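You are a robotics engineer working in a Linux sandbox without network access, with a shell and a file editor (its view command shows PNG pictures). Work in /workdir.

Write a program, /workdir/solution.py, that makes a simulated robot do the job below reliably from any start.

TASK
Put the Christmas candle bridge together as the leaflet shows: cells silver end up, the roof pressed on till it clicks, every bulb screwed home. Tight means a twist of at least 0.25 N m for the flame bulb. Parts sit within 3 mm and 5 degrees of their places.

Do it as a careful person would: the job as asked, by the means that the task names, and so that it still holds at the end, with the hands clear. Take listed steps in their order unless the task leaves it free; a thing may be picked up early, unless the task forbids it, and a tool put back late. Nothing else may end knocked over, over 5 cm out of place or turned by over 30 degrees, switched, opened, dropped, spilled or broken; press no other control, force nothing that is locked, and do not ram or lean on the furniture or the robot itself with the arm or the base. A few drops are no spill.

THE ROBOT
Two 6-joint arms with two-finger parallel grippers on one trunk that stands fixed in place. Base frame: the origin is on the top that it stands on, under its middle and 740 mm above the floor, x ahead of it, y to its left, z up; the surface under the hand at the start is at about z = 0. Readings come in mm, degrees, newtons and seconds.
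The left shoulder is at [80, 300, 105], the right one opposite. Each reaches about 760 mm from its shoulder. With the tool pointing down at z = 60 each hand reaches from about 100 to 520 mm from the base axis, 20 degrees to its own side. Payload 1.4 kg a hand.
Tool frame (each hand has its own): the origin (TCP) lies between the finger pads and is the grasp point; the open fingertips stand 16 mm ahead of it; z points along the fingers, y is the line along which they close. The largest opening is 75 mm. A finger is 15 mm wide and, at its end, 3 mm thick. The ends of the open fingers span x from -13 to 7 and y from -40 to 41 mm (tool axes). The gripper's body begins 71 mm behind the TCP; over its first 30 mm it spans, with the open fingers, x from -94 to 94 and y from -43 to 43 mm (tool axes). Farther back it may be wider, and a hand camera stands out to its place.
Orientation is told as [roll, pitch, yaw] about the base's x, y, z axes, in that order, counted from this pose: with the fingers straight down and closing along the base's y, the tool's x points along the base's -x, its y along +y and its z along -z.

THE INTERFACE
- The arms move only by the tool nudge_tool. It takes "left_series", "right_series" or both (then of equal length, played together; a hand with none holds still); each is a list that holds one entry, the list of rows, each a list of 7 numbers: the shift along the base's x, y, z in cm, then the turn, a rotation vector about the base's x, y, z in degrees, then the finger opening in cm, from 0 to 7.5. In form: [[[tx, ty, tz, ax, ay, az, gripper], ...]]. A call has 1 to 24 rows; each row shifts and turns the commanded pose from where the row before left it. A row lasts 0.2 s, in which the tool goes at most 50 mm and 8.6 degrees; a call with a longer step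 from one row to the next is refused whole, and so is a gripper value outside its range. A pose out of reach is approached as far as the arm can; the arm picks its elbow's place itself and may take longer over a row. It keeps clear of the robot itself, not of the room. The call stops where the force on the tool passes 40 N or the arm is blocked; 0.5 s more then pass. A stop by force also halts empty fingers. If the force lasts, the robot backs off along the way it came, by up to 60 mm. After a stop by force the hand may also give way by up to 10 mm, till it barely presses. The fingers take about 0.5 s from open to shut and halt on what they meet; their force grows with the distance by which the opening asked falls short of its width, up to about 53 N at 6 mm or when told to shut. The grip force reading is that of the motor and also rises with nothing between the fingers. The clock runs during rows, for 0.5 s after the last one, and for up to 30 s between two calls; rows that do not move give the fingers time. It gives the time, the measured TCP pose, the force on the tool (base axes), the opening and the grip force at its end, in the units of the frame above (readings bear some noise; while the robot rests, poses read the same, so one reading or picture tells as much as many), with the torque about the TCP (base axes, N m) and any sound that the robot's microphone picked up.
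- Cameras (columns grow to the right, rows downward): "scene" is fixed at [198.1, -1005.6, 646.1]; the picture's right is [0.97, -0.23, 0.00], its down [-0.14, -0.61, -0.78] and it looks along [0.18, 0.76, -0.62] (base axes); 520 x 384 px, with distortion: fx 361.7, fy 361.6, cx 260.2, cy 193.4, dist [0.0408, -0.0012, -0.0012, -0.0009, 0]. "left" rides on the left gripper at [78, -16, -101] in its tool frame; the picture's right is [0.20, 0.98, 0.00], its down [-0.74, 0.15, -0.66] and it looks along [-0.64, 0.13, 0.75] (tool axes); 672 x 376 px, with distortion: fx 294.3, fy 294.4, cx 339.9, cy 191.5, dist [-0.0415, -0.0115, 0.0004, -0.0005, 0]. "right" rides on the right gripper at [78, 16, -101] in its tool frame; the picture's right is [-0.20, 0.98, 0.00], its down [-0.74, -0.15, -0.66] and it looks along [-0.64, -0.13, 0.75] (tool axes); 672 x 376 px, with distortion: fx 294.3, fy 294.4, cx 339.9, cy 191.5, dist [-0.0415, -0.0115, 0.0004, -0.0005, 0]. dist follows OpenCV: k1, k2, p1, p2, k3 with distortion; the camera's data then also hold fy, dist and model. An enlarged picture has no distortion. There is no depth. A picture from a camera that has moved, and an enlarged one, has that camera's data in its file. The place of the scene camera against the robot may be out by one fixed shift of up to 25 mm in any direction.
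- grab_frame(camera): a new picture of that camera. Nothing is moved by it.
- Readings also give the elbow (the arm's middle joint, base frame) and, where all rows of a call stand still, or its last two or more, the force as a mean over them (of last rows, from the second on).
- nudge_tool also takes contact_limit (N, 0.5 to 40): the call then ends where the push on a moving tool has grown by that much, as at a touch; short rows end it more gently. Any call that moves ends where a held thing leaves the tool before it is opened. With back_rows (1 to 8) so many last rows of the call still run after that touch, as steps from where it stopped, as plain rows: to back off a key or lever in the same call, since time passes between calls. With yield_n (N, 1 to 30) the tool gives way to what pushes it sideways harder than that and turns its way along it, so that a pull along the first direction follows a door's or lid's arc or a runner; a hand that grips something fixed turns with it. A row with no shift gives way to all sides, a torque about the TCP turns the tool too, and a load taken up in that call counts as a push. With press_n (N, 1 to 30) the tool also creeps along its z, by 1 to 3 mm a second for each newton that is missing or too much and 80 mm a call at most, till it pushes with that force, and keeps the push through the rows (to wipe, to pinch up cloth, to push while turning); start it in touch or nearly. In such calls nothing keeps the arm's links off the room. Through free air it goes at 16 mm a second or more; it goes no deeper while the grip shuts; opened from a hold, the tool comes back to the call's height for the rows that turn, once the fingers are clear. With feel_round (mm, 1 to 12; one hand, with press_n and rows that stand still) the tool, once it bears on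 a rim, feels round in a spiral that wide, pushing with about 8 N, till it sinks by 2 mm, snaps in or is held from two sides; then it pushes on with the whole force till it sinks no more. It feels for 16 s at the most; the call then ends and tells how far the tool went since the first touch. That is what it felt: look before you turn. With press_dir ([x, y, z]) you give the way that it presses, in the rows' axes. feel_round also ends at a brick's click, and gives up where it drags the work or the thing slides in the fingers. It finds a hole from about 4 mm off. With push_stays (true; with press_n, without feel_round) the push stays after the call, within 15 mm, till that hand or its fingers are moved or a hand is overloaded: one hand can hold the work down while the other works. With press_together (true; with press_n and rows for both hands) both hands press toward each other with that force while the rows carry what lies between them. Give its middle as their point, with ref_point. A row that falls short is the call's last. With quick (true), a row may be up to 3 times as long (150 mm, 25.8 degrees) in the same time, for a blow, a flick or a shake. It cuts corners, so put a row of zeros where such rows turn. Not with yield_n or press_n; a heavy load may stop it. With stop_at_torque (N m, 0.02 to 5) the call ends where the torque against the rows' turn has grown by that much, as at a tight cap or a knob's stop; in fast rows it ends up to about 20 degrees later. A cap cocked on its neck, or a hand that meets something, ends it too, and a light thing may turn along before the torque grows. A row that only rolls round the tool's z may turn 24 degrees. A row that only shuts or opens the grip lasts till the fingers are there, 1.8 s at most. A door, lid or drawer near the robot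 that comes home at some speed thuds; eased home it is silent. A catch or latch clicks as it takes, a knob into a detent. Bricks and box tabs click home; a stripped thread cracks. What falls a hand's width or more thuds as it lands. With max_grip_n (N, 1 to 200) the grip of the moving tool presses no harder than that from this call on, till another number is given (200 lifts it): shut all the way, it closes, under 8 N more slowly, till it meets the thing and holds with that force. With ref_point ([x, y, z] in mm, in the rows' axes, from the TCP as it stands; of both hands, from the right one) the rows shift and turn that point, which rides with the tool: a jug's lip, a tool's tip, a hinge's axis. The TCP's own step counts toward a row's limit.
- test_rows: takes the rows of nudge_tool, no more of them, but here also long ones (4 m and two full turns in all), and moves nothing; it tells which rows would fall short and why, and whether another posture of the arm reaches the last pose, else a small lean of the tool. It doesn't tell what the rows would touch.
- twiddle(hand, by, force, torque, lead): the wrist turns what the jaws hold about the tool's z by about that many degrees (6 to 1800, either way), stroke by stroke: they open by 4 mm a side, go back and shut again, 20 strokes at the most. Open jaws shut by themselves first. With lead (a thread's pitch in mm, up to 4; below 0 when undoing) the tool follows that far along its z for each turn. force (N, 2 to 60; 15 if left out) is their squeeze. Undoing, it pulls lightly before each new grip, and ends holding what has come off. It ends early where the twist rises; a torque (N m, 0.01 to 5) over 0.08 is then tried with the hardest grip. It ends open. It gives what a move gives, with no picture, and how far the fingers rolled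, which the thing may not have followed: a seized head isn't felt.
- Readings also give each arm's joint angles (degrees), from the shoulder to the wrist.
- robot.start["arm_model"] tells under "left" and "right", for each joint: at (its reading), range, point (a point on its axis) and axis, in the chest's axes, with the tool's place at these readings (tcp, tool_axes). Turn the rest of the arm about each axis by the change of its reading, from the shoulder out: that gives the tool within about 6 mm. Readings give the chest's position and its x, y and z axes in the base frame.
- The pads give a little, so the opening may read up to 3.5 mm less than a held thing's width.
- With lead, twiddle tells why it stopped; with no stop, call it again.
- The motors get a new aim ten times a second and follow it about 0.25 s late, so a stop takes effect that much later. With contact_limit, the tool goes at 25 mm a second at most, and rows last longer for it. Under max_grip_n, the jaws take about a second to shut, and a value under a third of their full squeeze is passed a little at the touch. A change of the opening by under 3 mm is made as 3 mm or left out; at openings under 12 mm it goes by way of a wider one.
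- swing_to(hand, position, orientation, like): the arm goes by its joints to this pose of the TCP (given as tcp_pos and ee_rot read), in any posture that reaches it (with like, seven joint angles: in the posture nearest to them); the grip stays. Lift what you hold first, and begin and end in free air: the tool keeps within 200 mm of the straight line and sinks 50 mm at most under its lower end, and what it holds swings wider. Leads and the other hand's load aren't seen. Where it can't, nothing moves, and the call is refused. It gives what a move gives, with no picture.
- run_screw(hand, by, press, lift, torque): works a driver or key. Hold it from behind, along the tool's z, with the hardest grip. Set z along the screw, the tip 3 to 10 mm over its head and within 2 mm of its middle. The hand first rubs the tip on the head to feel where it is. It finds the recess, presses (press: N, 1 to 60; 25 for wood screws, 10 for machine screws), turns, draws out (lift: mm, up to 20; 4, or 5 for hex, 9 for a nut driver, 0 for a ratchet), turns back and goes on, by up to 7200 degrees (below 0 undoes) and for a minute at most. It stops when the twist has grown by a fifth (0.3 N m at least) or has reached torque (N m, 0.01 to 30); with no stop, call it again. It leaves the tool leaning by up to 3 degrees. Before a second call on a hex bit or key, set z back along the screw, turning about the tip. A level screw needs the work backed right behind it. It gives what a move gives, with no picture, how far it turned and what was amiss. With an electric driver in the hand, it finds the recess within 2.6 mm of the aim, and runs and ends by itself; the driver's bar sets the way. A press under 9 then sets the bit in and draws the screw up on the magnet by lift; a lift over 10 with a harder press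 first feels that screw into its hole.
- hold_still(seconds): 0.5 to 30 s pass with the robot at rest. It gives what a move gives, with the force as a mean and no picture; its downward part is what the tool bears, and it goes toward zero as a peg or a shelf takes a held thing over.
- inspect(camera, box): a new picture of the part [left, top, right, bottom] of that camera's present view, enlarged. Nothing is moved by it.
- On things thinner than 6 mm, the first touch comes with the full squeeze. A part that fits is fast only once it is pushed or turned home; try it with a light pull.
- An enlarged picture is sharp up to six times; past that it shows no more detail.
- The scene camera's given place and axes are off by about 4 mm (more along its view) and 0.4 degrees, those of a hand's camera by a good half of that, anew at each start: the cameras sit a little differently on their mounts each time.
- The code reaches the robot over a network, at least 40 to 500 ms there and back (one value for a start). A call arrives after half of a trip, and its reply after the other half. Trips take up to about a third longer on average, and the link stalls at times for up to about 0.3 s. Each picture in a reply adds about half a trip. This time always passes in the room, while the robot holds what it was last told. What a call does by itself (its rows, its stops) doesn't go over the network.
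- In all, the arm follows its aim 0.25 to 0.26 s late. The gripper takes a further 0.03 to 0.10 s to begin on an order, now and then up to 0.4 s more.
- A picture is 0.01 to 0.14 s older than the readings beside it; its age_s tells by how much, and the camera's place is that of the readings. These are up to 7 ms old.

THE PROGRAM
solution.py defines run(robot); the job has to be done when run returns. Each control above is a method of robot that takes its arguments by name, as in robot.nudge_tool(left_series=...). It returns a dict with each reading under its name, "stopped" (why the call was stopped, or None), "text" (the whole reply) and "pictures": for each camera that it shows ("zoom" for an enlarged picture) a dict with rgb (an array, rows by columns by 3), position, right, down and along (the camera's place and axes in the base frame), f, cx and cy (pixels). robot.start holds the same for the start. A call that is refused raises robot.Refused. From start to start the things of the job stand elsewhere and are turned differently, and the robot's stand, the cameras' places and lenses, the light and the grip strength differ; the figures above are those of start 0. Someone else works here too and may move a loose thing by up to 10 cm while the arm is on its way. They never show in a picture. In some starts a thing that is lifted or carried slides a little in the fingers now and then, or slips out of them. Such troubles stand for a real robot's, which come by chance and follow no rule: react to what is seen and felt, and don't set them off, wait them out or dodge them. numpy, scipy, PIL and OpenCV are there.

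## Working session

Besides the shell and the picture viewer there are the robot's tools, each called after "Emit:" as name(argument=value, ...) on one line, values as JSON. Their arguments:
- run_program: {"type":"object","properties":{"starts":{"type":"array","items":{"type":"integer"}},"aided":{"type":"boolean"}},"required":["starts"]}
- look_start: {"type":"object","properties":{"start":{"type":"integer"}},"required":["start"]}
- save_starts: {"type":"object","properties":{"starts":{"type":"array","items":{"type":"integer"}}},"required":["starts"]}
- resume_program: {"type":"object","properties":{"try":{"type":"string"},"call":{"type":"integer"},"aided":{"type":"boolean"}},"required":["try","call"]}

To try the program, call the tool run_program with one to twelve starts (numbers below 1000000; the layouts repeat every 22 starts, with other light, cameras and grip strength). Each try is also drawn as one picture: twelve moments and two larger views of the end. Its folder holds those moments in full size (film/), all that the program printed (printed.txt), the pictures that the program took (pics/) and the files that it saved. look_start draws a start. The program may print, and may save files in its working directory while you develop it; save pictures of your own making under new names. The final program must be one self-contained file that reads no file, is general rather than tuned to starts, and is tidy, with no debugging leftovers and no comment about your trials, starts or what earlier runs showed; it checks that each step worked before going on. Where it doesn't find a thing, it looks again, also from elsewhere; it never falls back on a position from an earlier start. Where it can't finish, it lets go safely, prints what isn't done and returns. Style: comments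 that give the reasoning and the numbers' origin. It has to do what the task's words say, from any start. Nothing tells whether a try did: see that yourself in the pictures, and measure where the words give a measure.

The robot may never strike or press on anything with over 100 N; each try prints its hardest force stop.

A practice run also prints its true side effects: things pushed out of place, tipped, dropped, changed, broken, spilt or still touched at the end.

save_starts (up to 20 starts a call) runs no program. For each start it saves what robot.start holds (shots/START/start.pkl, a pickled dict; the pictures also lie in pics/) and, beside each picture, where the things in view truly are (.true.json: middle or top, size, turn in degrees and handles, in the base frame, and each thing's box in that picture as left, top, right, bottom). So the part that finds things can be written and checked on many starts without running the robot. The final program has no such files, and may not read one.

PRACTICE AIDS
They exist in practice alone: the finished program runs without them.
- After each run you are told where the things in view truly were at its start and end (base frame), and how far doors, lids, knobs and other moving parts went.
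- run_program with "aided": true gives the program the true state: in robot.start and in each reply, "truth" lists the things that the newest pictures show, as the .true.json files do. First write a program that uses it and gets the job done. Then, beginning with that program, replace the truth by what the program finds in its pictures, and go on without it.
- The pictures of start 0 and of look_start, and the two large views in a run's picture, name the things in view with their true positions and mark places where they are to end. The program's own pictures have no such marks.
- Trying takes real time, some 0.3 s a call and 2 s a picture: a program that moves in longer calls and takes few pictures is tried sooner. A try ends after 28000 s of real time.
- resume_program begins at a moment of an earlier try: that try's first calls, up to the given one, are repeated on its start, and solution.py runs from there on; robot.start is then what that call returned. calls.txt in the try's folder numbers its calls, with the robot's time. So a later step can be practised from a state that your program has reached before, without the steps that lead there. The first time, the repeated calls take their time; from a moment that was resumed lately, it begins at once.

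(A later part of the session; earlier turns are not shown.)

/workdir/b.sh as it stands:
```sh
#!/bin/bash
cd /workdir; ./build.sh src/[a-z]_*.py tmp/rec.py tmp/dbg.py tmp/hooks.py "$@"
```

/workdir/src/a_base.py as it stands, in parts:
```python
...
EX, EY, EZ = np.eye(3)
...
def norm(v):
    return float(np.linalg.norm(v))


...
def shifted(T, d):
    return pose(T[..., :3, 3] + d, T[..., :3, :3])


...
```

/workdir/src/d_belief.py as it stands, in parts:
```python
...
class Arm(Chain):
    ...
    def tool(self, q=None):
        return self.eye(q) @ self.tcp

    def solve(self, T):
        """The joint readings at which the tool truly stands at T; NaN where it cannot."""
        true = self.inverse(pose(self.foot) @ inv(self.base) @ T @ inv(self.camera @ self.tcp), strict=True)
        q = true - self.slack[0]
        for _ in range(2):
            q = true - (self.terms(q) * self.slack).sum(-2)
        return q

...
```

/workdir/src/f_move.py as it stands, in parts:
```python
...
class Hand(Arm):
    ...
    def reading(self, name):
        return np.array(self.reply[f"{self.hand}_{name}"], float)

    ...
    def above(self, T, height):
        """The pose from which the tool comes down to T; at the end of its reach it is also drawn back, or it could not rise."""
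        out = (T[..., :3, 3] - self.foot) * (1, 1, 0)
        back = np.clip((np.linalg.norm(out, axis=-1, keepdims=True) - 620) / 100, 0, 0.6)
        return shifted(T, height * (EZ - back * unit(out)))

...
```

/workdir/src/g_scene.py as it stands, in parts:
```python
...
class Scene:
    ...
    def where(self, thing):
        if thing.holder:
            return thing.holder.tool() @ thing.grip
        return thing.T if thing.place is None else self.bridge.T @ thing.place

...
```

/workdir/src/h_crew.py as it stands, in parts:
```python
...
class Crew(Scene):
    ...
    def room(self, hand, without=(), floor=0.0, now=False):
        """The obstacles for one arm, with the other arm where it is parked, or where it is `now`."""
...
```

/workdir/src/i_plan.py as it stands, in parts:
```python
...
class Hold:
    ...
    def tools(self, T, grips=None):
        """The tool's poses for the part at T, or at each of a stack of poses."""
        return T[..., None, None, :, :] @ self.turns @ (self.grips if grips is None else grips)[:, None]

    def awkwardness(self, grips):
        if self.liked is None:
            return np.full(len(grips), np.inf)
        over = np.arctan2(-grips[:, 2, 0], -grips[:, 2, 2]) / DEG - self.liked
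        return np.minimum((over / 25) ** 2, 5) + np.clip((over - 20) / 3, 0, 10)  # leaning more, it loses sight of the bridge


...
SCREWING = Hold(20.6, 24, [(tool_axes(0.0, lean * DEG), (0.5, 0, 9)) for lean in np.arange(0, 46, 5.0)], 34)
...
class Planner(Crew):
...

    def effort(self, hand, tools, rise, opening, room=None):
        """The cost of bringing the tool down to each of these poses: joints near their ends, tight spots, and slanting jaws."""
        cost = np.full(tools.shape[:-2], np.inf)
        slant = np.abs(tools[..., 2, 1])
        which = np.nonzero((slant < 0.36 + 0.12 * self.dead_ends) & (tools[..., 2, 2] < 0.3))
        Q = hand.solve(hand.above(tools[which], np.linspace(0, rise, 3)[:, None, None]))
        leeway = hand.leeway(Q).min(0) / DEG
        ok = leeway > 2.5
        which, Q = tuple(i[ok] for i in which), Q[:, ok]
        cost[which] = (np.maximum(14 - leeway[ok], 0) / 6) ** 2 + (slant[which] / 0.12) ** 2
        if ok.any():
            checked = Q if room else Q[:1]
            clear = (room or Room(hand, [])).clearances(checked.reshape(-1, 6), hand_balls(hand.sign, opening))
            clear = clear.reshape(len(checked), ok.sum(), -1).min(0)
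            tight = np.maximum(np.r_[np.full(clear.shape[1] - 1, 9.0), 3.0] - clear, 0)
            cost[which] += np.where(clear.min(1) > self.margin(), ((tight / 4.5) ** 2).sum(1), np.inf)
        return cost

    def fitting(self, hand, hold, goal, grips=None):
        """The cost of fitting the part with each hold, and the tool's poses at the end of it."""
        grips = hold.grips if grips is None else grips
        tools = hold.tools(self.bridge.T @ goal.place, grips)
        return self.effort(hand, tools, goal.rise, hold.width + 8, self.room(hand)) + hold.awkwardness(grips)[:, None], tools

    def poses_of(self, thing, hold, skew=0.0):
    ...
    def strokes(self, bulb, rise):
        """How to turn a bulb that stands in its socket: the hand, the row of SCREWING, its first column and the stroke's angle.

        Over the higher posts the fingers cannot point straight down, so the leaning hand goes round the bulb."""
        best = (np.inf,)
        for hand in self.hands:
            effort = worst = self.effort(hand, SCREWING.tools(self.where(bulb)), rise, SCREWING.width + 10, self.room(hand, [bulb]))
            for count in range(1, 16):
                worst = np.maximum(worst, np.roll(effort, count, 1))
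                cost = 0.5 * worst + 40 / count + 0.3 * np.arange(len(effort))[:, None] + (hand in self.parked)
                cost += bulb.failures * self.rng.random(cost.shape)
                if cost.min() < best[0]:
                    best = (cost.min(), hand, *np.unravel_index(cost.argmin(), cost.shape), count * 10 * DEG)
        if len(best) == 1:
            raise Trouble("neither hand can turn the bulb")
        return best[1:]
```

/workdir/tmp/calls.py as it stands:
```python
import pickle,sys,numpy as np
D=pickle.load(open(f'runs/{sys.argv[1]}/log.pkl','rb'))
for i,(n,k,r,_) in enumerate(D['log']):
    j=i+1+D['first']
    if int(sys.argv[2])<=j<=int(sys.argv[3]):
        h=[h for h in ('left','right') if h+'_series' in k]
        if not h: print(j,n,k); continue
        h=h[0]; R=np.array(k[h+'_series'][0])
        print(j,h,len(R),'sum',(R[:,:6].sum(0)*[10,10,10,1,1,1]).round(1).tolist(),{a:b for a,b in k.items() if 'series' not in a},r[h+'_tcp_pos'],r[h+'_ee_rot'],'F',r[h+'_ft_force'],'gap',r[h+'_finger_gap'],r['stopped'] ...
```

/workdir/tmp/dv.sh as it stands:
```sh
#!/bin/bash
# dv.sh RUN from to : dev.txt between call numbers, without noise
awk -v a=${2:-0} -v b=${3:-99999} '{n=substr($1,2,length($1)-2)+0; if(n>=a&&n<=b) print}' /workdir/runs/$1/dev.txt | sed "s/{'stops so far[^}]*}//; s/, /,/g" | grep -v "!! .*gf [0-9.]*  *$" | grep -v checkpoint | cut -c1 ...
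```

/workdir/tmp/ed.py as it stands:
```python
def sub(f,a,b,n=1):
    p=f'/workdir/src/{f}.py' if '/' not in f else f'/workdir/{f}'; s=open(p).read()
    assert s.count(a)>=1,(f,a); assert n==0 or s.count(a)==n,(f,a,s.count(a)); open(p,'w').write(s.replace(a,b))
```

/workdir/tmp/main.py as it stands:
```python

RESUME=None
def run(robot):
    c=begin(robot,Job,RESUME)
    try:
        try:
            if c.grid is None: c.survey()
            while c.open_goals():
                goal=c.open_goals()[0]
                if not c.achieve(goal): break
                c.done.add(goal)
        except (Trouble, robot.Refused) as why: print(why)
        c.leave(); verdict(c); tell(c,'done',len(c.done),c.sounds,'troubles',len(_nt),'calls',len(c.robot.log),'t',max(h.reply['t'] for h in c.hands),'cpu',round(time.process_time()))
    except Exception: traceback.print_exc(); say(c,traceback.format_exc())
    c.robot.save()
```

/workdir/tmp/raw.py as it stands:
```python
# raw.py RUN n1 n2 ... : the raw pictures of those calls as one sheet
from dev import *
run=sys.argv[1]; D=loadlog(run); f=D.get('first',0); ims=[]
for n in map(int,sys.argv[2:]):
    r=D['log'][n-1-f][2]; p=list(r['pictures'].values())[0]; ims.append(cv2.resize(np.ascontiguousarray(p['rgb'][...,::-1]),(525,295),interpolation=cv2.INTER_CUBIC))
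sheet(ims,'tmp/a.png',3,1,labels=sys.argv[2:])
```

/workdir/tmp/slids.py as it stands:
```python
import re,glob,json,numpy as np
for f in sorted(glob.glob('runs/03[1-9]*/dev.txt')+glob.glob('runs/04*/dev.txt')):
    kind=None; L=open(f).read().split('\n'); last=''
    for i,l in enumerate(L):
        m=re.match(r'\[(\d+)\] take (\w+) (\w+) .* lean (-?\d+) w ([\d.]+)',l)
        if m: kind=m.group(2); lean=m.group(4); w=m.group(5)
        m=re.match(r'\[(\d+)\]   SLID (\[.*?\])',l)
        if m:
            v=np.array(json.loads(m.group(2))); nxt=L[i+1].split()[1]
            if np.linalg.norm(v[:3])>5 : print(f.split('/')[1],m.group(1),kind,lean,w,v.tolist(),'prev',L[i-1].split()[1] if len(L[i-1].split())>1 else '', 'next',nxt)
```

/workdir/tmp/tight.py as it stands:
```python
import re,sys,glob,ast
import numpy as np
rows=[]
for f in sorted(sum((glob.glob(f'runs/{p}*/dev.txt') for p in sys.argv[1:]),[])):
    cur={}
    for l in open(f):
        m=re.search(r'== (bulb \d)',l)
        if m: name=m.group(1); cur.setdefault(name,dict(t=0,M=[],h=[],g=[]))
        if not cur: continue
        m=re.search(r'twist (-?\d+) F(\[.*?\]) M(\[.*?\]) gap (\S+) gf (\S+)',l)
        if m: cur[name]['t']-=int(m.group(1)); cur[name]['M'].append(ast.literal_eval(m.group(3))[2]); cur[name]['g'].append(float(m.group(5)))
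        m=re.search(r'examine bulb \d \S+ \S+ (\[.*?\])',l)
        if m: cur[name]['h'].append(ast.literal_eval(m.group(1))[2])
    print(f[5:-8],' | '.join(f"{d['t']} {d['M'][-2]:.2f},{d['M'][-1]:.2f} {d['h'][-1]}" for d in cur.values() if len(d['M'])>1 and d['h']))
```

```bash
cd /workdir && cat > tmp/e53.py <<'EOF'
from ed import sub
sub('f_move','''        """Shift until the point between the pads is where the goal puts it, or the hand has met something just short of there."""
        free = max(self.reading("ft_force")[2], 0)
        for k in range(7):
            miss = goal[:3, 3] - self.tool()[:3, 3]
            if norm(miss) < within + 0.2 * k or norm(miss) > 15 or k == 6 or self.reading("ft_force")[2] > free + 6:
''','''        """Shift until the point between the pads is where the goal puts it, or the hand has met something just short of there."""
        for k in range(7):
            miss = goal[:3, 3] - self.tool()[:3, 3]
            touches = self.reading("ft_force")[2] > 7.5  # in free air, friction shows as up to 4 N
            if norm(miss) < within + 0.2 * k or norm(miss) > 15 or k == 6 or touches:
''')
EOF
./py tmp/e53.py; W=170 tmp/dv.sh 042_start108 1060 1095 | grep -v "twist\|examine"; W=170 tmp/dv.sh 042_start108 1225 1300 | grep -v "twist\|examine\|sight\|swing"; ./b.sh tmp/main.py; ./py tmp/dry3.py 5 | tail -3
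```

```text
[1071] == bulb 4
[1071] choose bulb 4 2 cost inf stations
[1077] TROUBLE no bulb can be reached ['achieve','attempt','fetch','plan']
[1078] search (array([ 439.37618976,-329.73620693, 202.48479869]),) {'least': 1,'most': 6}
[1080] searched cell:0 roof:0 dish:0 sleeve:0 bulb:2 bulb strip:1 peg strip:1 cell block:1
[1080] == bulb 4
[1080] choose bulb 4 2 cost inf stations
[1087] TROUBLE no bulb can be reached ['achieve','attempt','fetch','plan']
[1088] search (array([ 434.77007689,-297.96860835, 185.14853161]),) {'least': 1,'most': 6}
[1090] searched cell:0 roof:0 dish:0 sleeve:0 bulb:2 bulb strip:1 peg strip:1 cell block:1
[1090] == bulb 4
[1090] choose bulb 4 2 cost 28.6 stations
[1090] take bulb right [734.0,-576.0,10.0] tilt 90 lean -45 w 20
[1225]   !! right F[0.4,0.0,0.5] M[0.0,0.01,-0.01] gap 30.8 gf 0.0  {'right hand out of reach,approached as far as the arm can': "row 1 (row 1: the arm can't take that po
[1229] == bulb 3
[1229] choose bulb 3 1 cost inf stations
[1232] TROUBLE no bulb can be reached ['achieve','attempt','fetch','plan']
[1233] search (array([ 438.24807456,-367.16646243, 195.53205608]),) {'least': 1,'most': 6}
[1235] searched cell:0 roof:0 dish:0 sleeve:0 bulb:1 bulb strip:1 peg strip:1 cell block:1
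[1235] == bulb 3
[1235] choose bulb 3 1 cost inf stations
[1238] TROUBLE no bulb can be reached ['achieve','attempt','fetch','plan']
[1239] search (array([ 390.46579387,-339.98015193, 224.01406138]),) {'least': 1,'most': 6}
[1241] searched cell:0 roof:0 dish:0 sleeve:0 bulb:1 bulb strip:1 peg strip:1 cell block:1
[1241] == bulb 3
[1241] choose bulb 3 1 cost inf stations
[1244] TROUBLE no bulb can be reached ['achieve','attempt','fetch','plan']
[1245] search (array([ 514.39849068,-304.95891136, 214.05909225]),) {'least': 1,'most': 6}
[1247] searched cell:0 roof:0 dish:0 sleeve:0 bulb:1 bulb strip:1 peg strip:1 cell block:1
[1247] == bulb 3
[1247] choose bulb 3 1 cost 14.3 stations
[1247] take bulb right [659.0,-368.0,11.0] tilt 90 lean 131 w 54
[1253]   peer failed 38/72
[1261]   taken [-1.2,0.1,-0.4,1.3,-0.0,-3.0] 122/145 F[-6.4,1.8,-0.6] M[0.03,-0.02,0.02] gap 53.8 gf 6.7  
[1261] lay [190.0,-175.0,21.0]
[1265]   SLID [-2.4,0.3,2.0,-1.7,0.1,-2.7]
[1267]   press 3 (7,)  F[0.7,1.1,4.5] M[-0.05,-0.02,0.07] gap 53.6 gf 5.8  
[1270] choose bulb 3 1 cost 0.2 
[1270] take bulb right [181.0,-201.0,9.0] tilt 88 lean 60 w 20.6
[1279]   taken [0.1,0.5,-1.2,0.6,-0.0,1.2] 98/112 F[-1.4,-0.7,-0.4] M[0.05,0.01,0.01] gap 19.9 gf 16.8  
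[1279] thread bulb 3 lean 60
done 18 ['snap', 'snap', 'snap', 'snap', 'snap', 'snap', 'snap', 'snap', 'snap', 'snap', 'snap', 'snap', 'snap', 'snap', 'snap', 'snap', 'snap'] troubles 0 calls 409 t 1 cpu 41
```

Emit:
run_program(starts=[100,106,112,105], aided=true)

```text
start 100: the program ran to its end; ended at 1938 s after 1270 calls; force stops 0; side effects: none; picture: runs/043_start100/film.png
truly, at the start (base frame, mm): drip dish middle [499.0, 310.0, 6.0], turned -133.0 degrees; candle sleeve middle [332.0, 181.0, 31.0], turned -169.0 degrees; drip dish middle [158.0, 64.0, 6.0], turned 21.0 degrees; candle sleeve middle [320.0, 400.0, 31.0], turned -101.0 degrees; drip dish middle [255.0, 61.0, 6.0], turned -110.0 degrees; candle sleeve middle [228.0, 293.0, 31.0], turned -63.0 degrees; drip dish middle [82.0, 169.0, 6.0], turned -144.0 degrees; candle sleeve middle [327.0, 355.0, 10.0], turned 90.0 degrees; drip dish middle [209.0, -119.0, 6.0], turned 167.0 degrees; candle sleeve middle [370.0, 245.0, 43.0], turned -37.0 degrees; green cell middle [247.0, -204.0, 25.0], turned -133.0 degrees; flame bulb middle [338.0, -611.0, 10.0], turned -89.0 degrees; flame bulb middle [433.0, -611.0, 10.0], turned 155.0 degrees; flame bulb middle [483.0, -409.0, 10.0], turned 142.0 degrees; flame bulb middle [340.0, -359.0, 10.0], turned 55.0 degrees; flame bulb middle [480.0, -459.0, 10.0], turned 180.0 degrees
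truly, at the end (base frame, mm): drip dish middle [412.0, 44.0, 46.0], turned 174.0 degrees; candle sleeve middle [413.0, -244.0, 74.0], turned 53.0 degrees; drip dish middle [413.0, -172.0, 70.0], turned -50.0 degrees; candle sleeve middle [413.0, -172.0, 98.0], turned -89.0 degrees; drip dish middle [413.0, -28.0, 70.0], turned 168.0 degrees; candle sleeve middle [413.0, -27.0, 98.0], turned -28.0 degrees; drip dish middle [413.0, -99.0, 94.0], turned -172.0 degrees; candle sleeve middle [413.0, -99.0, 122.0], turned -132.0 degrees; drip dish middle [413.0, -244.0, 46.0], turned -89.0 degrees; candle sleeve middle [413.0, 44.0, 74.0], turned -109.0 degrees; flame bulb middle [413.0, -172.0, 148.0], turned -71.0 degrees; flame bulb middle [413.0, -28.0, 148.0], turned 49.0 degrees; flame bulb middle [413.0, 44.0, 124.0], turned -97.0 degrees; flame bulb middle [413.0, -244.0, 124.0], turned 60.0 degrees; flame bulb middle [413.0, -100.0, 172.0], turned -25.0 degrees; cottage roof middle [343.0, -100.0, 67.0], turned -89.0 degrees
VERDICT ['green cell []']
done 18 ['snap'] troubles 2 calls 1270 t 1936.9 cpu 97

start 106: the program ran to its end; ended at 1897 s after 1306 calls; force stops 0; side effects: none; picture: runs/043_start106/film.png
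truly, at the start (base frame, mm): drip dish middle [471.0, 461.0, 6.0], turned -176.0 degrees; candle sleeve middle [332.0, 477.0, 31.0], turned -113.0 degrees; drip dish middle [124.0, 434.0, 6.0], turned 170.0 degrees; candle sleeve middle [475.0, 222.0, 31.0], turned 41.0 degrees; drip dish middle [226.0, 557.0, 6.0], turned -175.0 degrees; candle sleeve middle [264.0, 615.0, 31.0], turned -54.0 degrees; drip dish middle [582.0, 294.0, 6.0], turned -172.0 degrees; candle sleeve middle [446.0, 605.0, 10.0], turned 99.0 degrees; drip dish middle [249.0, 253.0, 6.0], turned 166.0 degrees; candle sleeve middle [238.0, 299.0, 31.0], turned -17.0 degrees; green cell middle [145.0, 272.0, 25.0], turned 28.0 degrees; green cell middle [131.0, -68.0, 25.0], turned -136.0 degrees; flame bulb middle [412.0, -395.0, 10.0], turned -35.0 degrees; flame bulb middle [325.0, -183.0, 10.0], turned -95.0 degrees; flame bulb middle [185.0, -208.0, 10.0], turned 122.0 degrees; flame bulb middle [437.0, -267.0, 10.0], turned -104.0 degrees
truly, at the end (base frame, mm): drip dish middle [412.0, 244.0, 46.0], turned -95.0 degrees; candle sleeve middle [412.0, -44.0, 74.0], turned -142.0 degrees; drip dish middle [412.0, 100.0, 94.0], turned 140.0 degrees; candle sleeve middle [412.0, 172.0, 98.0], turned 161.0 degrees; drip dish middle [412.0, 28.0, 70.0], turned 4.0 degrees; candle sleeve middle [412.0, 244.0, 74.0], turned -108.0 degrees; drip dish middle [412.0, 171.0, 70.0], turned 61.0 degrees; candle sleeve middle [412.0, 100.0, 122.0], turned -76.0 degrees; drip dish middle [412.0, -45.0, 46.0], turned -173.0 degrees; candle sleeve middle [412.0, 28.0, 98.0], turned -31.0 degrees; flame bulb middle [413.0, 28.0, 148.0], turned -52.0 degrees; flame bulb middle [413.0, -44.0,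 124.0], turned -30.0 degrees; flame bulb middle [412.0, 244.0, 124.0], turned 54.0 degrees; flame bulb middle [412.0, 172.0, 148.0], turned 86.0 degrees; flame bulb middle [412.0, 100.0, 172.0], turned -88.0 degrees; cottage roof middle [342.0, 100.0, 67.0], turned 91.0 degrees
VERDICT ['green cell []']
done 18 ['snap'] troubles 2 calls 1306 t 1895.9 cpu 88

start 112: the program ran to its end; ended at 1970 s after 1321 calls; force stops 0; side effects: none; picture: runs/043_start112/film.png
truly, at the start (base frame, mm): drip dish middle [287.0, 371.0, 6.0], turned -163.0 degrees; candle sleeve middle [328.0, 340.0, 10.0], turned 55.0 degrees; drip dish middle [453.0, 471.0, 6.0], turned -10.0 degrees; candle sleeve middle [278.0, 430.0, 31.0], turned -17.0 degrees; drip dish middle [270.0, 239.0, 6.0], turned 39.0 degrees; candle sleeve middle [449.0, 378.0, 31.0], turned 68.0 degrees; drip dish middle [232.0, -13.0, 6.0], turned 107.0 degrees; candle sleeve middle [174.0, 466.0, 31.0], turned -6.0 degrees; drip dish middle [119.0, -74.0, 6.0], turned 53.0 degrees; candle sleeve middle [192.0, 313.0, 31.0], turned -11.0 degrees; green cell middle [285.0, 51.0, 25.0], turned 78.0 degrees; green cell middle [329.0, -492.0, 25.0], turned -5.0 degrees; flame bulb middle [269.0, -270.0, 10.0], turned -149.0 degrees; flame bulb middle [349.0, -396.0, 10.0], turned -1.0 degrees; flame bulb middle [411.0, -519.0, 10.0], turned -66.0 degrees; flame bulb middle [229.0, -248.0, 10.0], turned 7.0 degrees
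truly, at the end (base frame, mm): drip dish middle [414.0, 1.0, 94.0], turned -124.0 degrees; candle sleeve middle [413.0, 1.0, 122.0], turned 159.0 degrees; drip dish middle [416.0, 145.0, 46.0], turned -152.0 degrees; candle sleeve middle [415.0, 145.0, 74.0], turned -81.0 degrees; drip dish middle [415.0, 73.0, 70.0], turned -115.0 degrees; candle sleeve middle [413.0, -143.0, 74.0], turned 26.0 degrees; drip dish middle [414.0, -71.0, 70.0], turned 80.0 degrees; candle sleeve middle [413.0, -71.0, 98.0], turned -125.0 degrees; drip dish middle [413.0, -143.0, 46.0], turned -4.0 degrees; candle sleeve middle [415.0, 72.0, 98.0], turned -80.0 degrees; flame bulb middle [413.0, -71.0, 148.0], turned -56.0 degrees; flame bulb middle [415.0, 73.0, 148.0], turned -33.0 degrees; flame bulb middle [416.0, 145.0, 124.0], turned -99.0 degrees; flame bulb middle [414.0, 1.0, 172.0], turned -32.0 degrees; flame bulb middle [412.0, -143.0, 124.0], turned 35.0 degrees; cottage roof middle [344.0, 2.0, 67.0], turned 90.0 degrees
VERDICT ['green cell []']
done 18 ['snap'] troubles 2 calls 1321 t 1968.8 cpu 85

start 105: the program ran to its end; ended at 2324 s after 1303 calls; force stops 0; side effects: none; picture: runs/043_start105/film.png
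truly, at the start (base frame, mm): drip dish middle [140.0, 239.0, 6.0], turned 38.0 degrees; candle sleeve middle [108.0, 203.0, 31.0], turned -1.0 degrees; drip dish middle [267.0, 250.0, 6.0], turned 63.0 degrees; candle sleeve middle [268.0, -21.0, 31.0], turned 130.0 degrees; candle sleeve middle [78.0, -28.0, 10.0], turned -106.0 degrees; drip dish middle [122.0, 49.0, 6.0], turned 117.0 degrees; candle sleeve middle [475.0, 90.0, 31.0], turned -50.0 degrees; drip dish middle [252.0, -86.0, 6.0], turned 134.0 degrees; candle sleeve middle [338.0, 135.0, 31.0], turned 65.0 degrees; green cell middle [514.0, -192.0, 25.0], turned -143.0 degrees; green cell middle [248.0, -333.0, 30.0], turned -109.0 degrees; flame bulb middle [290.0, -651.0, 10.0], turned 64.0 degrees; flame bulb middle [363.0, -670.0, 10.0], turned -69.0 degrees; flame bulb middle [354.0, -489.0, 10.0], turned 89.0 degrees; flame bulb middle [191.0, -413.0, 10.0], turned -8.0 degrees; flame bulb middle [422.0, -713.0, 10.0], turned -12.0 degrees
truly, at the end (base frame, mm): drip dish middle [414.0, -206.0, 94.0], turned -179.0 degrees; candle sleeve middle [414.0, -206.0, 122.0], turned -145.0 degrees; drip dish middle [414.0, -134.0, 70.0], turned -76.0 degrees; candle sleeve middle [414.0, -350.0, 74.0], turned -55.0 degrees; candle sleeve middle [414.0, -134.0, 98.0], turned -53.0 degrees; drip dish middle [413.0, -350.0, 46.0], turned -92.0 degrees; candle sleeve middle [414.0, -278.0, 98.0], turned -163.0 degrees; drip dish middle [414.0, -278.0, 70.0], turned 1.0 degrees; flame bulb middle [413.0, -134.0, 148.0], turned -154.0 degrees; flame bulb middle [413.0, -278.0, 148.0], turned -37.0 degrees; flame bulb middle [413.0, -350.0, 124.0], turned 24.0 degrees; flame bulb middle [413.0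, -206.0, 172.0], turned -35.0 degrees; cottage roof middle [343.0, -206.0, 67.0], turned -90.0 degrees; bulb holder middle [398.0, -577.0, 9.0], turned -87.0 degrees; cell holder middle [257.0, -314.0, 11.0], turned -106.0 degrees
VERDICT ['green cell []']
done 18 ['snap'] troubles 3 calls 1303 t 2321.2 cpu 81
```

```bash
cd /workdir && for d in runs/043_*; do echo "## $d"; grep -E "TROUBLE|NONE|peer failed|watch failed|thud|pop|FAULT" $d/dev.txt | cut -c1-170; done; python3 tmp/tight.py 043; python3 tmp/slids.py | grep "^043"; df -h . | tail -1
```

```text
## runs/043_start100
[103]   watch failed 10/10
[375] TROUBLE the right hand does not get to its place ['attempt', 'fetch', 'take', 'settle']
[1062] TROUBLE the left hand does not get to its place ['achieve', 'attempt', 'screw', 'settle']
## runs/043_start105
[296]   watch failed 34/315
[328]   peer failed 445/474
[1009]   peer failed 0/172
[1009] TROUBLE the bulb is not where it was ['attempt', 'fetch', 'take']
[1155] TROUBLE the right hand does not get to its place ['attempt', 'fetch', 'take', 'settle']
[1162] TROUBLE the right hand was stopped: it ended far from its aim ['attempt', 'fetch', 'take', 'straight']
## runs/043_start106
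[106]   watch failed 7/8
[318]   peer failed 244/485
[356]   peer failed 199/440
[726] TROUBLE out of reach ['attempt', 'thread', 'approach', 'go']
[904]   peer failed 0/158
[904] TROUBLE the bulb is not where it was ['attempt', 'fetch', 'take']
## runs/043_start112
[334]   peer failed 245/489
[551] TROUBLE the sleeve is not where it was ['attempt', 'fetch', 'take']
[606] TROUBLE it does not sit in its place ['<module>', 'run', 'achieve', 'attempt']
043_start100 938 0.10,0.64 -1.0 | 1106 0.32,0.69 -0.8 | 920 0.08,0.60 -0.6 | 956 0.40,0.71 -0.0 | 960 0.39,0.54 -0.6
043_start105 950 0.17,0.65 -0.8 | 1068 0.40,0.78 -0.3 | 1105 0.38,0.74 -0.8 | 920 0.03,0.51 -0.2 | 920 0.02,0.54 1.2
043_start106 921 0.06,0.47 -0.8 | 922 0.09,0.70 -1.3 | 919 0.05,0.55 0.2 | 920 0.07,0.54 -0.7 | 920 0.06,0.53 0.4
043_start112 950 0.34,0.66 -1.1 | 1078 0.44,0.62 -0.8 | 920 0.04,0.53 -0.7 | 919 0.16,0.61 -0.5 | 1000 0.09,0.55 2.1
/dev/vda        252G   13G   69G  16% /
```

View /workdir/runs/043_start105/film.png

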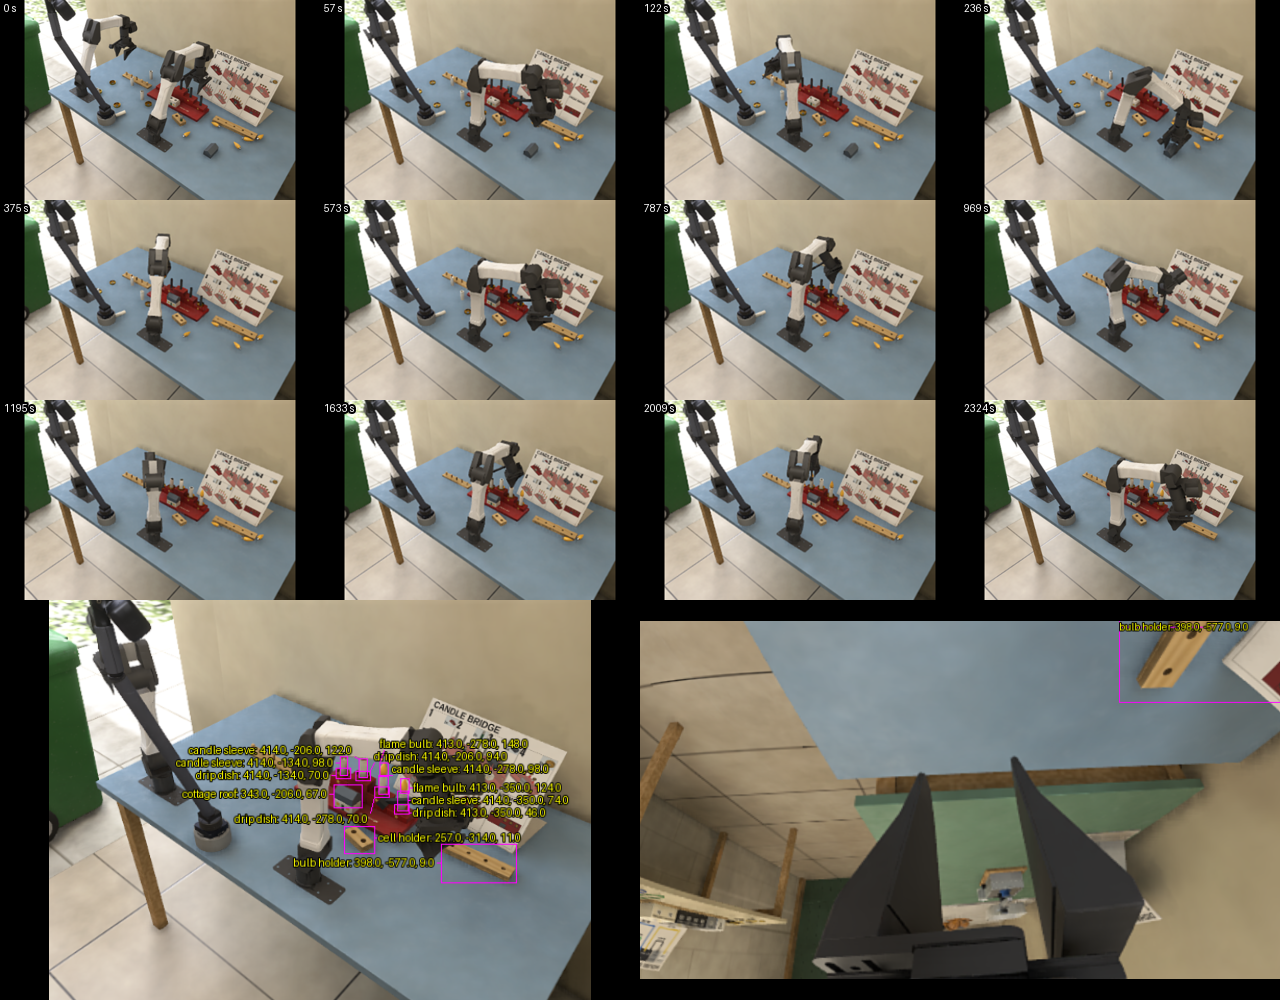

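```bash
cd /workdir && echo A; ./py tmp/calls.py 043_start100 368 376 | cut -c1-220; W=170 tmp/dv.sh 043_start100 365 390 | grep -v sight; echo B; ./py tmp/calls.py 043_start100 1052 1064 | cut -c1-220; W=170 tmp/dv.sh 043_start100 1045 1080; echo C; W=170 tmp/dv.sh 043_start112 575 640 | grep -v swing; echo D; W=170 tmp/dv.sh 043_start106 712 745| grep -v swing
```

```text
A
368 right 5 sum [3.4, -2.0, -27.7, -0.0, 0.0, -0.6] {} [224.9, 291.8, 72.5] [-2.5, -46.6, 61.9] F [0.9, 6.7, 0.4] gap 33.6 
369 inspect {'camera': 'right', 'box': [186, 40, 489, 210]}
370 right 4 sum [-1.0, 2.5, -1.6, 0.1, -0.0, 0.1] {'yield_n': 30} [224.7, 293.4, 74.5] [-2.4, -47.0, 61.9] F [-0.7, -4.4, -1.4] gap 33.6 
371 right 4 sum [-1.3, 1.2, -3.8, -0.2, 0.1, 0.1] {'yield_n': 30} [223.2, 294.8, 72.5] [-2.3, -47.0, 62.0] F [-0.8, -6.0, -1.4] gap 33.6 
372 right 3 sum [-0.0, -0.1, -1.8, -0.2, 0.0, 0.0] {'yield_n': 30} [223.8, 296.2, 71.6] [-2.2, -47.2, 61.9] F [-1.5, -6.4, 0.2] gap 33.6 
373 right 3 sum [-0.4, -1.6, -0.9, -0.3, 0.1, 0.0] {'yield_n': 30} [223.0, 293.2, 66.4] [-2.5, -46.5, 62.1] F [0.9, 5.4, 0.4] gap 33.6 
374 right 3 sum [0.2, 1.4, 4.2, 0.5, -0.1, 0.0] {'yield_n': 30} [224.1, 298.6, 76.3] [-2.0, -47.9, 61.8] F [-1.7, -5.7, -1.7] gap 33.6 
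375 right 4 sum [-1.0, -4.0, -5.7, -1.0, 0.2, 0.0] {'yield_n': 30} [221.6, 291.2, 62.7] [-2.8, -45.9, 62.4] F [1.2, 2.7, -0.8] gap 33.6 
376 right 5 sum [1.1, -4.3, 31.1, -0.9, 0.1, 0.1] {} [223.7, 290.8, 99.1] [-2.7, -46.2, 62.3] F [-0.4, -3.6, -2.6] gap 33.6 
[375] TROUBLE the right hand does not get to its place ['attempt','fetch','take','settle']
[376] search (array([222.02958064,284.18175905, 45.87767615]),) {'least': 1,'most': 6}
[378] searched cell:0 roof:0 dish:0 sleeve:4 bulb:5 bulb strip:1 peg strip:1 cell block:1
[378] == sleeve 5
[378] choose sleeve 5 4 cost 0.2 
[378] take sleeve right [369.0,247.0,12.0] tilt 0 lean 45 w 21.6
[387]   taken [5.2,-0.2,3.4,-0.1,-0.1,-0.2] 136/140 F[-3.7,-7.2,-2.2] M[0.01,-0.01,0.06] gap 20.6 gf 21.7  
[387] thread sleeve 5 lean 45
B
1052 left 18 sum [6.9, 1.2, 1.3, -1.2, -1.5, -110.1] {} [413.6, -26.7, 155.2] [0.3, -40.7, -101.1] F [-5.3, 5.1, 1.3] gap 19.8 
1053 left 1 sum [-0.1, 0.1, 6.0, 0.0, 0.0, 0.0] {} [413.9, -26.6, 156.4] [0.0, -40.5, -101.3] F [-6.9, 3.1, -6.8] gap 19.9 
1054 left 3 sum [0.0, 0.0, 0.0, 0.0, 0.0, 0.0] {'max_grip_n': 200} [414.8, -28.2, 159.7] [0.7, -40.6, -102.0] F [-3.1, 2.4, -1.8] gap 31.0 
1055 inspect {'camera': 'left', 'box': [159, 70, 504, 262]}
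1056 left 21 sum [-7.9, 0.0, -4.0, 1.0, 0.8, 110.3] {} [405.6, -31.4, 156.7] [0.1, -39.3, 8.0] F [-3.0, 4.6, -1.6] gap 31.0 
1057 left 3 sum [-0.1, 1.4, -0.9, 0.2, 0.1, 0.1] {'yield_n': 30} [404.6, -28.6, 152.9] [0.9, -38.9, 7.7] F [1.9, -3.1, 1.5] gap 31.0 
1058 left 3 sum [1.6, -0.6, 2.9, -0.4, -0.3, 0.1] {'yield_n': 30} [406.8, -29.3, 158.0] [0.1, -39.3, 8.4] F [1.6, -2.1, 1.5] gap 31.0 
1059 left 3 sum [0.2, 0.9, -2.2, 0.3, 0.2, 0.1] {'yield_n': 30} [407.6, -29.4, 157.6] [0.3, -39.2, 8.3] F [-0.9, 1.7, -0.9] gap 31.0 
1060 left 3 sum [-0.6, 1.0, -1.8, 0.3, 0.2, 0.0] {'yield_n': 30} [405.6, -25.6, 151.1] [1.5, -38.6, 7.6] F [2.9, -3.2, 1.5] gap 31.0 
1061 left 4 sum [1.4, -2.7, 4.7, -0.7, -0.6, -0.1] {'yield_n': 30} [407.9, -31.0, 159.0] [-0.1, -39.4, 8.5] F [-2.6, 3.9, -1.8] gap 31.0 
1062 left 4 sum [-2.2, 1.4, -3.2, 0.5, 0.4, -0.1] {'yield_n': 30} [405.0, -27.4, 152.4] [1.3, -38.7, 7.7] F [3.2, -3.9, 2.2] gap 31.0 
1063 left 6 sum [-0.4, 2.2, 32.1, 0.6, 0.7, -0.0] {} [405.3, -26.6, 188.6] [1.2, -38.8, 7.7] F [-3.4, 3.4, -2.8] gap 31.0 
1064 left 24 sum [-134.2, 86.4, -1.4, 65.6, 16.8, -103.2] {} [272.5, 62.1, 186.3] [24.5, 15.7, -111.1] F [-0.1, -3.3, 1.5] gap 31.0 
[1047]   examine bulb 4 101/113 38/63 [-0.1,-0.7,3.9] [0.5,0.2] bridge [0.0,-2.2,-0.4]
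[1052]   twist -110 F[-5.3,5.1,1.3] M[0.04,-0.21,0.08] gap 19.8 gf 29.7  
[1055]   examine bulb 4 112/114 68/76 [-0.1,0.1,3.7] [0.3,0.6] bridge [-0.3,-2.0,-0.7]
[1062] TROUBLE the left hand does not get to its place ['achieve','attempt','screw','settle']
[1063] search (array([404.37984216,-25.90738735,152.54730451]),) {'least': 1,'most': 6}
[1065] searched cell:0 roof:0 dish:0 sleeve:0 bulb:1 bulb strip:1 peg strip:1 cell block:1
[1065] == bulb 4
[1065] strokes left lean 40 stroke 110
[1068]   examine bulb 4 101/112 40/60 [-0.5,0.3,3.9] [0.1,0.3] bridge [0.4,-2.4,-0.6]
[1073]   twist -110 F[-7.3,2.4,0.3] M[0.01,-0.36,0.06] gap 19.9 gf 30.2  
[1076]   examine bulb 4 115/115 73/81 [-0.4,0.4,2.9] [0.4,1.6] bridge [0.6,-2.2,-0.7]
C
[575]   sight [0.0,-5.0,-0.3] tilt [1.5,-0.0] 81/81 41/45 
[577]   sight [-3.2,-3.8,3.7] tilt [1.4,0.1] 77/77 59/70 
[579]   sight [-1.7,1.4,7.3] tilt [-0.3,0.4] 83/83 71/87 
[581]   sight [0.1,0.2,6.0] tilt [-0.6,0.3] 81/81 67/80 
[583]   sight [0.4,0.0,5.4] tilt [-0.5,0.4] 81/81 70/82 
[585]   sight [0.8,0.0,3.4] tilt [-0.3,0.2] 87/87 51/57 
[587]   sight [-0.2,0.4,2.0] tilt [-0.1,0.0] 83/83 43/54 
[589]   sight [-0.3,-0.4,2.2] tilt [-0.1,0.0] 80/80 43/57 
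[594]   sight [1.0,-0.9,3.3] tilt [-0.4,0.1] 86/86 53/61 
[596]   sight [-0.3,-0.3,3.7] tilt [-0.4,-0.1] 88/88 51/57 
[600]   press 8 (24,) [-1.9,-0.6,-50.1] tilt [1.3,-0.7] F[-0.9,3.2,4.2] M[-0.19,0.0,0.0] gap 19.5 gf 21.2  
[601]   sight [-0.4,0.4,-48.8] tilt [0.9,-0.5] 91/96 54/83 
[602]   press 8 (10,) [-0.6,-0.1,-64.1] tilt [1.1,-0.5] F[-0.4,6.2,9.9] M[0.12,-0.05,0.03] gap 19.5 gf 20.5  
[603]   sight [-0.0,0.7,-62.8] tilt [0.9,-0.2] 26/27 41/44 
[606]   examine sleeve 3 74/124 86/114 [-0.4,0.3,0.9] [-0.9,5.5] bridge [-0.5,-2.2,-0.2]
[606] TROUBLE it does not sit in its place ['<module>','run','achieve','attempt']
[607] search (array([406.83568756, 10.02946583,174.33024435]),) {'least': 1,'most': 6}
[609] searched cell:0 roof:0 dish:0 sleeve:1 bulb:5 bulb strip:1 peg strip:1 cell block:1
[609] == sleeve 3
[609] choose sleeve 3 1 cost 2.5 
[609] take sleeve left [403.0,3.0,92.0] tilt 3 lean 35 w 21.6
[619]   taken [-0.4,0.0,0.4,-0.0,-0.7,0.2] 107/114 F[-3.6,1.5,-2.0] M[-0.05,-0.04,-0.01] gap 20.1 gf 22.2  
[620]   press 8 (19,)  F[-0.5,0.7,9.9] M[0.12,0.17,-0.01] gap 20.1 gf 22.5  
[621]   sight [0.4,-0.4,-62.8] tilt [-1.0,0.6] 25/35 93/125 
[624]   examine sleeve 3 117/132 165/247 [-0.1,-0.1,-0.5] [0.9,-0.8] bridge [0.2,-2.1,-0.3]
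[624] == bulb 1
[624] choose bulb 1 5 cost 0.7 
[624] take bulb right [170.0,-322.0,10.0] tilt 90 lean 65 w 20.6
[634]   taken [-0.8,0.1,-0.6,-0.1,-2.0,0.2] 97/103 F[1.1,-1.1,-0.4] M[0.04,-0.04,-0.01] gap 19.8 gf 18.3  
[634] thread bulb 1 lean 63
[637]   sight [-1.4,0.2,24.6] tilt [0.3,0.0] 60/61 58/62 
[639]   sight [-1.8,-1.1,6.8] tilt [-1.0,-0.3] 67/75 69/89 
D
[712]   twist -37 F[0.5,-1.7,9.4] M[-0.12,0.08,0.47] gap 19.9 gf 32.6  
[715]   examine bulb 1 110/112 51/56 [-0.5,-0.6,-0.8] [0.8,1.2] bridge [1.4,0.1,0.3]
[717] == bulb 5
[717] choose bulb 5 4 cost 0.1 
[717] take bulb right [212.0,-230.0,10.0] tilt 90 lean 55 w 20.6
[726]   taken [-0.8,0.0,-0.9,2.5,-1.4,1.9] 95/110 F[0.0,0.5,-0.8] M[0.06,-0.03,-0.06] gap 19.9 gf 16.3  
[726] thread bulb 5 lean 54
[726] TROUBLE out of reach ['attempt','thread','approach','go']
[727] lay [149.0,-157.0,18.0]
[733]   press 3 (7,)  F[0.2,0.2,1.9] M[-0.01,-0.03,0.05] gap 19.9 gf 16.4  
[736] search (array([ 197.10398314,-203.96669648,  54.69688205]),) {'least': 1,'most': 6}
[738] searched cell:0 roof:0 dish:0 sleeve:0 bulb:4 bulb strip:1 peg strip:1 cell block:1
[738] == bulb 5
[738] choose bulb 5 4 cost 1.2 
[738] take bulb right [115.0,-152.0,10.0] tilt 90 lean 60 w 20.6
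```

```bash
cd /workdir && echo E; W=170 tmp/dv.sh 043_start105 285 302; echo F; W=170 tmp/dv.sh 043_start105 1145 1190; ./py tmp/calls.py 043_start105 1150 1163 | cut -c1-220; ./py tmp/raw.py 043_start105 296 1152 1153 1155 1161 1160
```

```text
E
[286]   sight [0.8,-0.0,3.5] tilt [0.5,0.7] 284/316 327/340 
[288]   sight [0.8,0.0,3.7] tilt [0.5,0.6] 286/316 320/339 
[290]   sight [-0.8,-1.3,2.7] tilt [0.6,0.8] 293/315 312/332 
[292]   sight [0.4,-0.9,4.0] tilt [0.5,0.6] 281/313 313/333 
[293]   swing [1.9,-0.9,0.3] tilt [1.0,1.0] F[-3.0,-3.5,-2.5] M[-0.01,-0.03,0.02] gap 40.6 gf 16.8  
[294]   swing [1.7,-2.2,-1.3] tilt [1.0,1.5] F[0.6,-0.2,3.4] M[0.04,0.02,0.02] gap 40.4 gf 16.1  
[295]   swing [1.7,-2.4,-4.6] tilt [1.4,1.8] F[-2.2,-2.7,-1.4] M[0.0,-0.01,-0.03] gap 40.2 gf 16.0  
[296]   watch failed 34/315
[296]   sight [2.0,-2.5,-4.3] tilt [1.3,1.7] 34/315 318/332 NOT FOUND
[297]   press 8 (24,) [1.3,-2.6,-67.0] tilt [1.3,1.9] F[-3.9,-1.4,5.1] M[0.06,-0.12,-0.01] gap 39.2 gf 16.9  
[298]   sight [0.8,-0.9,-65.7] tilt [1.5,1.5] 89/114 312/331 
[301]   examine dish 4 173/178 241/322 [-0.2,0.2,0.4] [-0.0,-0.0] bridge [2.1,0.4,0.4]
[301] == dish 3
[301] choose dish 3 1 cost 4.6 stations
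[301] take dish left [133.0,241.0,-0.0] tilt 0 lean -20 w 41.8
F
[1155] TROUBLE the right hand does not get to its place ['attempt','fetch','take','settle']
[1156] search (array([ 434.87532988,-711.15510116,  17.44472985]),) {'least': 1,'most': 6}
[1158] searched cell:0 roof:0 dish:0 sleeve:0 bulb:1 bulb strip:1 peg strip:1 cell block:1
[1158] == bulb 3
[1158] choose bulb 3 1 cost 11.9 stations
[1158] take bulb right [400.0,-702.0,11.0] tilt 90 lean 120 w 20
[1162]   astray [-2.6,6.7,2.5,0.9,0.0,0.3] F[0.5,-2.6,9.8] M[0.21,0.04,0.07] gap 31.8 gf 0.6  
[1162] TROUBLE the right hand was stopped: it ended far from its aim ['attempt','fetch','take','straight']
[1163]   astray [4.1,-6.6,-3.3,-0.8,-0.5,-0.1] F[-3.9,5.9,-1.1] M[-0.02,-0.07,0.01] gap 31.8 gf 0.1  
[1163] search (array([ 423.72611557,-704.01217383,  33.76488306]),) {'least': 1,'most': 6}
[1165] searched cell:0 roof:0 dish:0 sleeve:0 bulb:1 bulb strip:1 peg strip:1 cell block:1
[1165] == bulb 3
[1165] choose bulb 3 1 cost 14.7 stations
[1165] take bulb right [400.0,-702.0,10.0] tilt 90 lean 140 w 20
[1174]   taken [-0.7,-3.4,-0.6,-0.1,0.6,0.8] 70/73 F[1.6,-5.2,-0.6] M[-0.05,0.0,0.0] gap 19.8 gf 14.6  
[1174] lay [254.0,138.0,21.0]
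[1180]   press 3 (7,)  F[-0.2,-0.8,2.5] M[-0.05,0.05,0.03] gap 19.8 gf 14.0  
[1183] choose bulb 3 1 cost 2.5 
[1183] take bulb left [256.0,118.0,11.0] tilt 96 lean 60 w 20.6
1150 right 4 sum [0.4, -1.7, -2.3, -0.0, -0.0, -0.1] {'yield_n': 30} [430.7, -719.4, 27.9] [-1.5, -29.9, -10.1] F [-2.7, 4.0, -1.2] gap 26.8 
1151 right 3 sum [-0.4, -0.6, -3.0, 0.2, 0.1, -0.1] {'yield_n': 30} [431.1, -721.1, 26.4] [-1.7, -30.1, -10.0] F [0.6, -0.8, 1.7] gap 26.8 
1152 right 3 sum [-1.0, 0.8, -1.5, 0.2, 0.2, -0.0] {'yield_n': 30} [431.6, -721.2, 25.9] [-1.8, -30.1, -10.0] F [-3.6, 5.1, -1.9] gap 26.8 
1153 right 3 sum [-1.1, 1.3, -1.0, 0.2, 0.2, -0.0] {'yield_n': 30} [429.5, -718.4, 21.5] [-1.3, -29.6, -10.2] F [3.0, -5.4, 2.8] gap 26.8 
1154 right 3 sum [1.0, -1.4, 3.3, -0.4, -0.3, -0.0] {'yield_n': 30} [432.8, -723.1, 28.7] [-2.3, -30.6, -9.8] F [-5.2, 5.8, -1.2] gap 26.8 
1155 right 4 sum [-2.6, 3.0, -3.9, 0.7, 0.5, -0.0] {'yield_n': 30} [429.4, -718.3, 21.5] [-1.5, -29.6, -10.1] F [-1.7, 2.2, -0.7] gap 26.8 
1156 right 5 sum [0.7, 1.5, 32.2, 0.3, 0.0, -0.1] {} [430.3, -720.4, 57.6] [-1.6, -29.8, -10.2] F [-4.7, 6.1, -1.6] gap 26.8 
1157 right 18 sum [-175.0, 108.7, 150.2, 55.3, -7.7, -73.4] {} [252.7, -610.2, 201.6] [33.9, 7.9, -96.3] F [0.8, -3.7, 2.0] gap 26.8 
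1158 grab_frame {'camera': 'right'}
1159 right 18 sum [168.2, -110.7, -142.2, -56.3, 8.5, 73.6] {} [421.4, -716.6, 63.5] [-1.5, -30.4, -10.1] F [0.2, 0.9, 1.2] gap 31.8 
1160 grab_frame {'camera': 'right'}
1161 inspect {'camera': 'right', 'box': [199, 7, 473, 161]}
1162 right 5 sum [-2.4, -1.2, -26.8, 0.0, 0.0, -0.2] {} [416.2, -712.5, 37.2] [-1.0, -29.7, -10.4] F [0.5, -2.6, 9.8] gap 31.8 
1163 right 5 sum [-1.5, 2.5, 32.4, 0.8, 0.4, -0.3] {} [419.6, -719.1, 69.0] [-1.8, -30.4, -10.2] F [-3.9, 5.9, -1.1] gap 31.8 Traceback (most recent call last):
  File "/workdir/tmp/raw.py", line 5, in <module>
    r=D['log'][n-1-f][2]; p=list(r['pictures'].values())[0]; ims.append(cv2.resize(np.ascontiguousarray(p['rgb'][...,::-1]),(525,295),interpolation=cv2.INTER_CUBIC))
                            ~~~~~~~~~~~~~~~~~~~~~~~~~~~~^^^
IndexError: list index out of range
```

```bash
cd /workdir && cat > tmp/e54.py <<'EOF'
from ed import sub
sub('f_move','''        """Shift until the point between the pads is where the goal puts it, or the hand has met something just short of there."""
''','''        """Shift until the point between the pads is where the goal puts it, or the hand has met something just short of there.

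        A sticking joint can make it hunt to and fro, so each time it is content with more."""
''')
sub('f_move','norm(miss) < within + 0.2 * k or','norm(miss) < within + 0.35 * k or')
sub('i_plan','''    def effort(self, hand, tools, rise, opening, room=None):
        """The cost of bringing the tool down to each of these poses: joints near their ends, tight spots, and slanting jaws."""
        cost = np.full(tools.shape[:-2], np.inf)
''','''    def effort(self, hand, tools, rise, opening, room=None, plumb=False):
        """The cost of bringing the tool down to each of these poses: joints near their ends, tight spots, and slanting jaws.

        At the bridge the way has to be `plumb`, even at the end of the arm's reach."""
        cost, heights = np.full(tools.shape[:-2], np.inf), np.linspace(0, rise, 3)[:, None, None]
''')
sub('i_plan','Q = hand.solve(hand.above(tools[which], np.linspace(0, rise, 3)[:, None, None]))','Q = hand.solve(shifted(tools[which], heights * EZ) if plumb else hand.above(tools[which], heights))')
sub('i_plan','''        return self.effort(hand, tools, goal.rise, hold.width + 8, self.room(hand)) + hold.awkwardness(grips)[:, None], tools
''','''        effort = self.effort(hand, tools, goal.rise, hold.width + 8, self.room(hand), plumb=True)
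        return effort + hold.awkwardness(grips)[:, None], tools
''')
sub('i_plan','''            effort = worst = self.effort(hand, SCREWING.tools(self.where(bulb)), rise, SCREWING.width + 10, self.room(hand, [bulb]))
''','''            tools = SCREWING.tools(self.where(bulb))
            effort = worst = self.effort(hand, tools, rise, SCREWING.width + 10, self.room(hand, [bulb]), plumb=True)
''')
EOF
./py tmp/e54.py; ./b.sh tmp/main.py; for l in 18 20 2 9; do ./py tmp/dry3.py $l | tail -1 | sed "s/\['snap.*'\]//"; done; cat tmp/dry3.py | head -40
```

```text
done 18  troubles 0 calls 405 t 1 cpu 33
done 18  troubles 5 calls 459 t 1 cpu 47
done 18  troubles 0 calls 422 t 1 cpu 43
done 18  troubles 0 calls 423 t 1 cpu 56
# dry run of the dev program from a saved survey, with perception stubbed: ./py tmp/dry3.py STATE
from rp import *
from dry import Dummy
g=prog('tmp/main.py'); globals().update({k:v for k,v in g.items() if k[0]!='_'})
class D2(Dummy):
    tw=0
    def hold_still(s,**k): return s.r
    def nudge_tool(s,**k):
        h=[h for h in c.hands if h.hand+'_series' in k][0]; rows=np.array(k[h.hand+'_series'][0]); tw=h.opening==0 and h.load is None and np.abs(rows[:,5]).sum()>15 and h.reading('finger_gap')>5
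        if 'press_n' in k and not tw:
            d=0.5 if not(h.load and getattr(c,'goal',None)) else min(c.offset(h,c.goal)[2,3],len(rows)*k['press_n']/3)
            s.T[h.hand]=shifted(s.T[h.hand],np.array(k['press_dir'])*d)
        r=super().nudge_tool(**k); r['t']=1; r['heard']='snap' if 'press_n' in k and not tw else ''
        if not r['heard']: del r['heard']
        s.tw+=tw; r[h.hand+'_ft_torque']=[0,0,0.6*(tw and s.tw%5==0)]
        if h.opening==0 and getattr(c,'w',0): r[h.hand+'_finger_gap']=c.w
        return r
R=D2(int(sys.argv[1])); rec=Recorder(R); rec.first=0; c=load_state(f'/workdir/states/s{sys.argv[1]}.pkl',rec,Job); g['_C'][:]=[c]; c.parts={}; c.done=set(); c.sounds=[]; c.faults=(Trouble,); c.wanted=None; c.dead_ends=0
for h in c.hands: h.adrift=False; h.sounds=c.sounds; h.note_picture=lambda p:None; h.mount=np.eye(4); h.aim=R.T[h.hand]=h.forward(h.q); h.motors=h.q; h.reply=R.r
c.fits={k.name:'' for k in PARTS+(BRIDGE,)}; c.pic=None; c.watched=True
Crew.look=lambda c,h:list(c.things); Crew.enlarged=lambda *a:None; Handler.peer=lambda *a:True; Handler.watch=lambda *a:True; Fitter.view=lambda *a:True; Fitter.examine=lambda *a:np.eye(4); Handler.holds=lambda *a:True
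t0=Handler.take
def tk(c,hand,t,hold,*a): c.w=hold.width; t0(c,hand,t,hold,*a)
Handler.take=tk; g['snapshot']=lambda *a:None; g['checkpoint']=lambda c:None; g['begin']=lambda *a:c; rec.save=lambda **k:None
if len(sys.argv)>2: exec(sys.argv[2])
t=time.time(); g['run'](R); print(R.n,'calls',time.time()-t)
```

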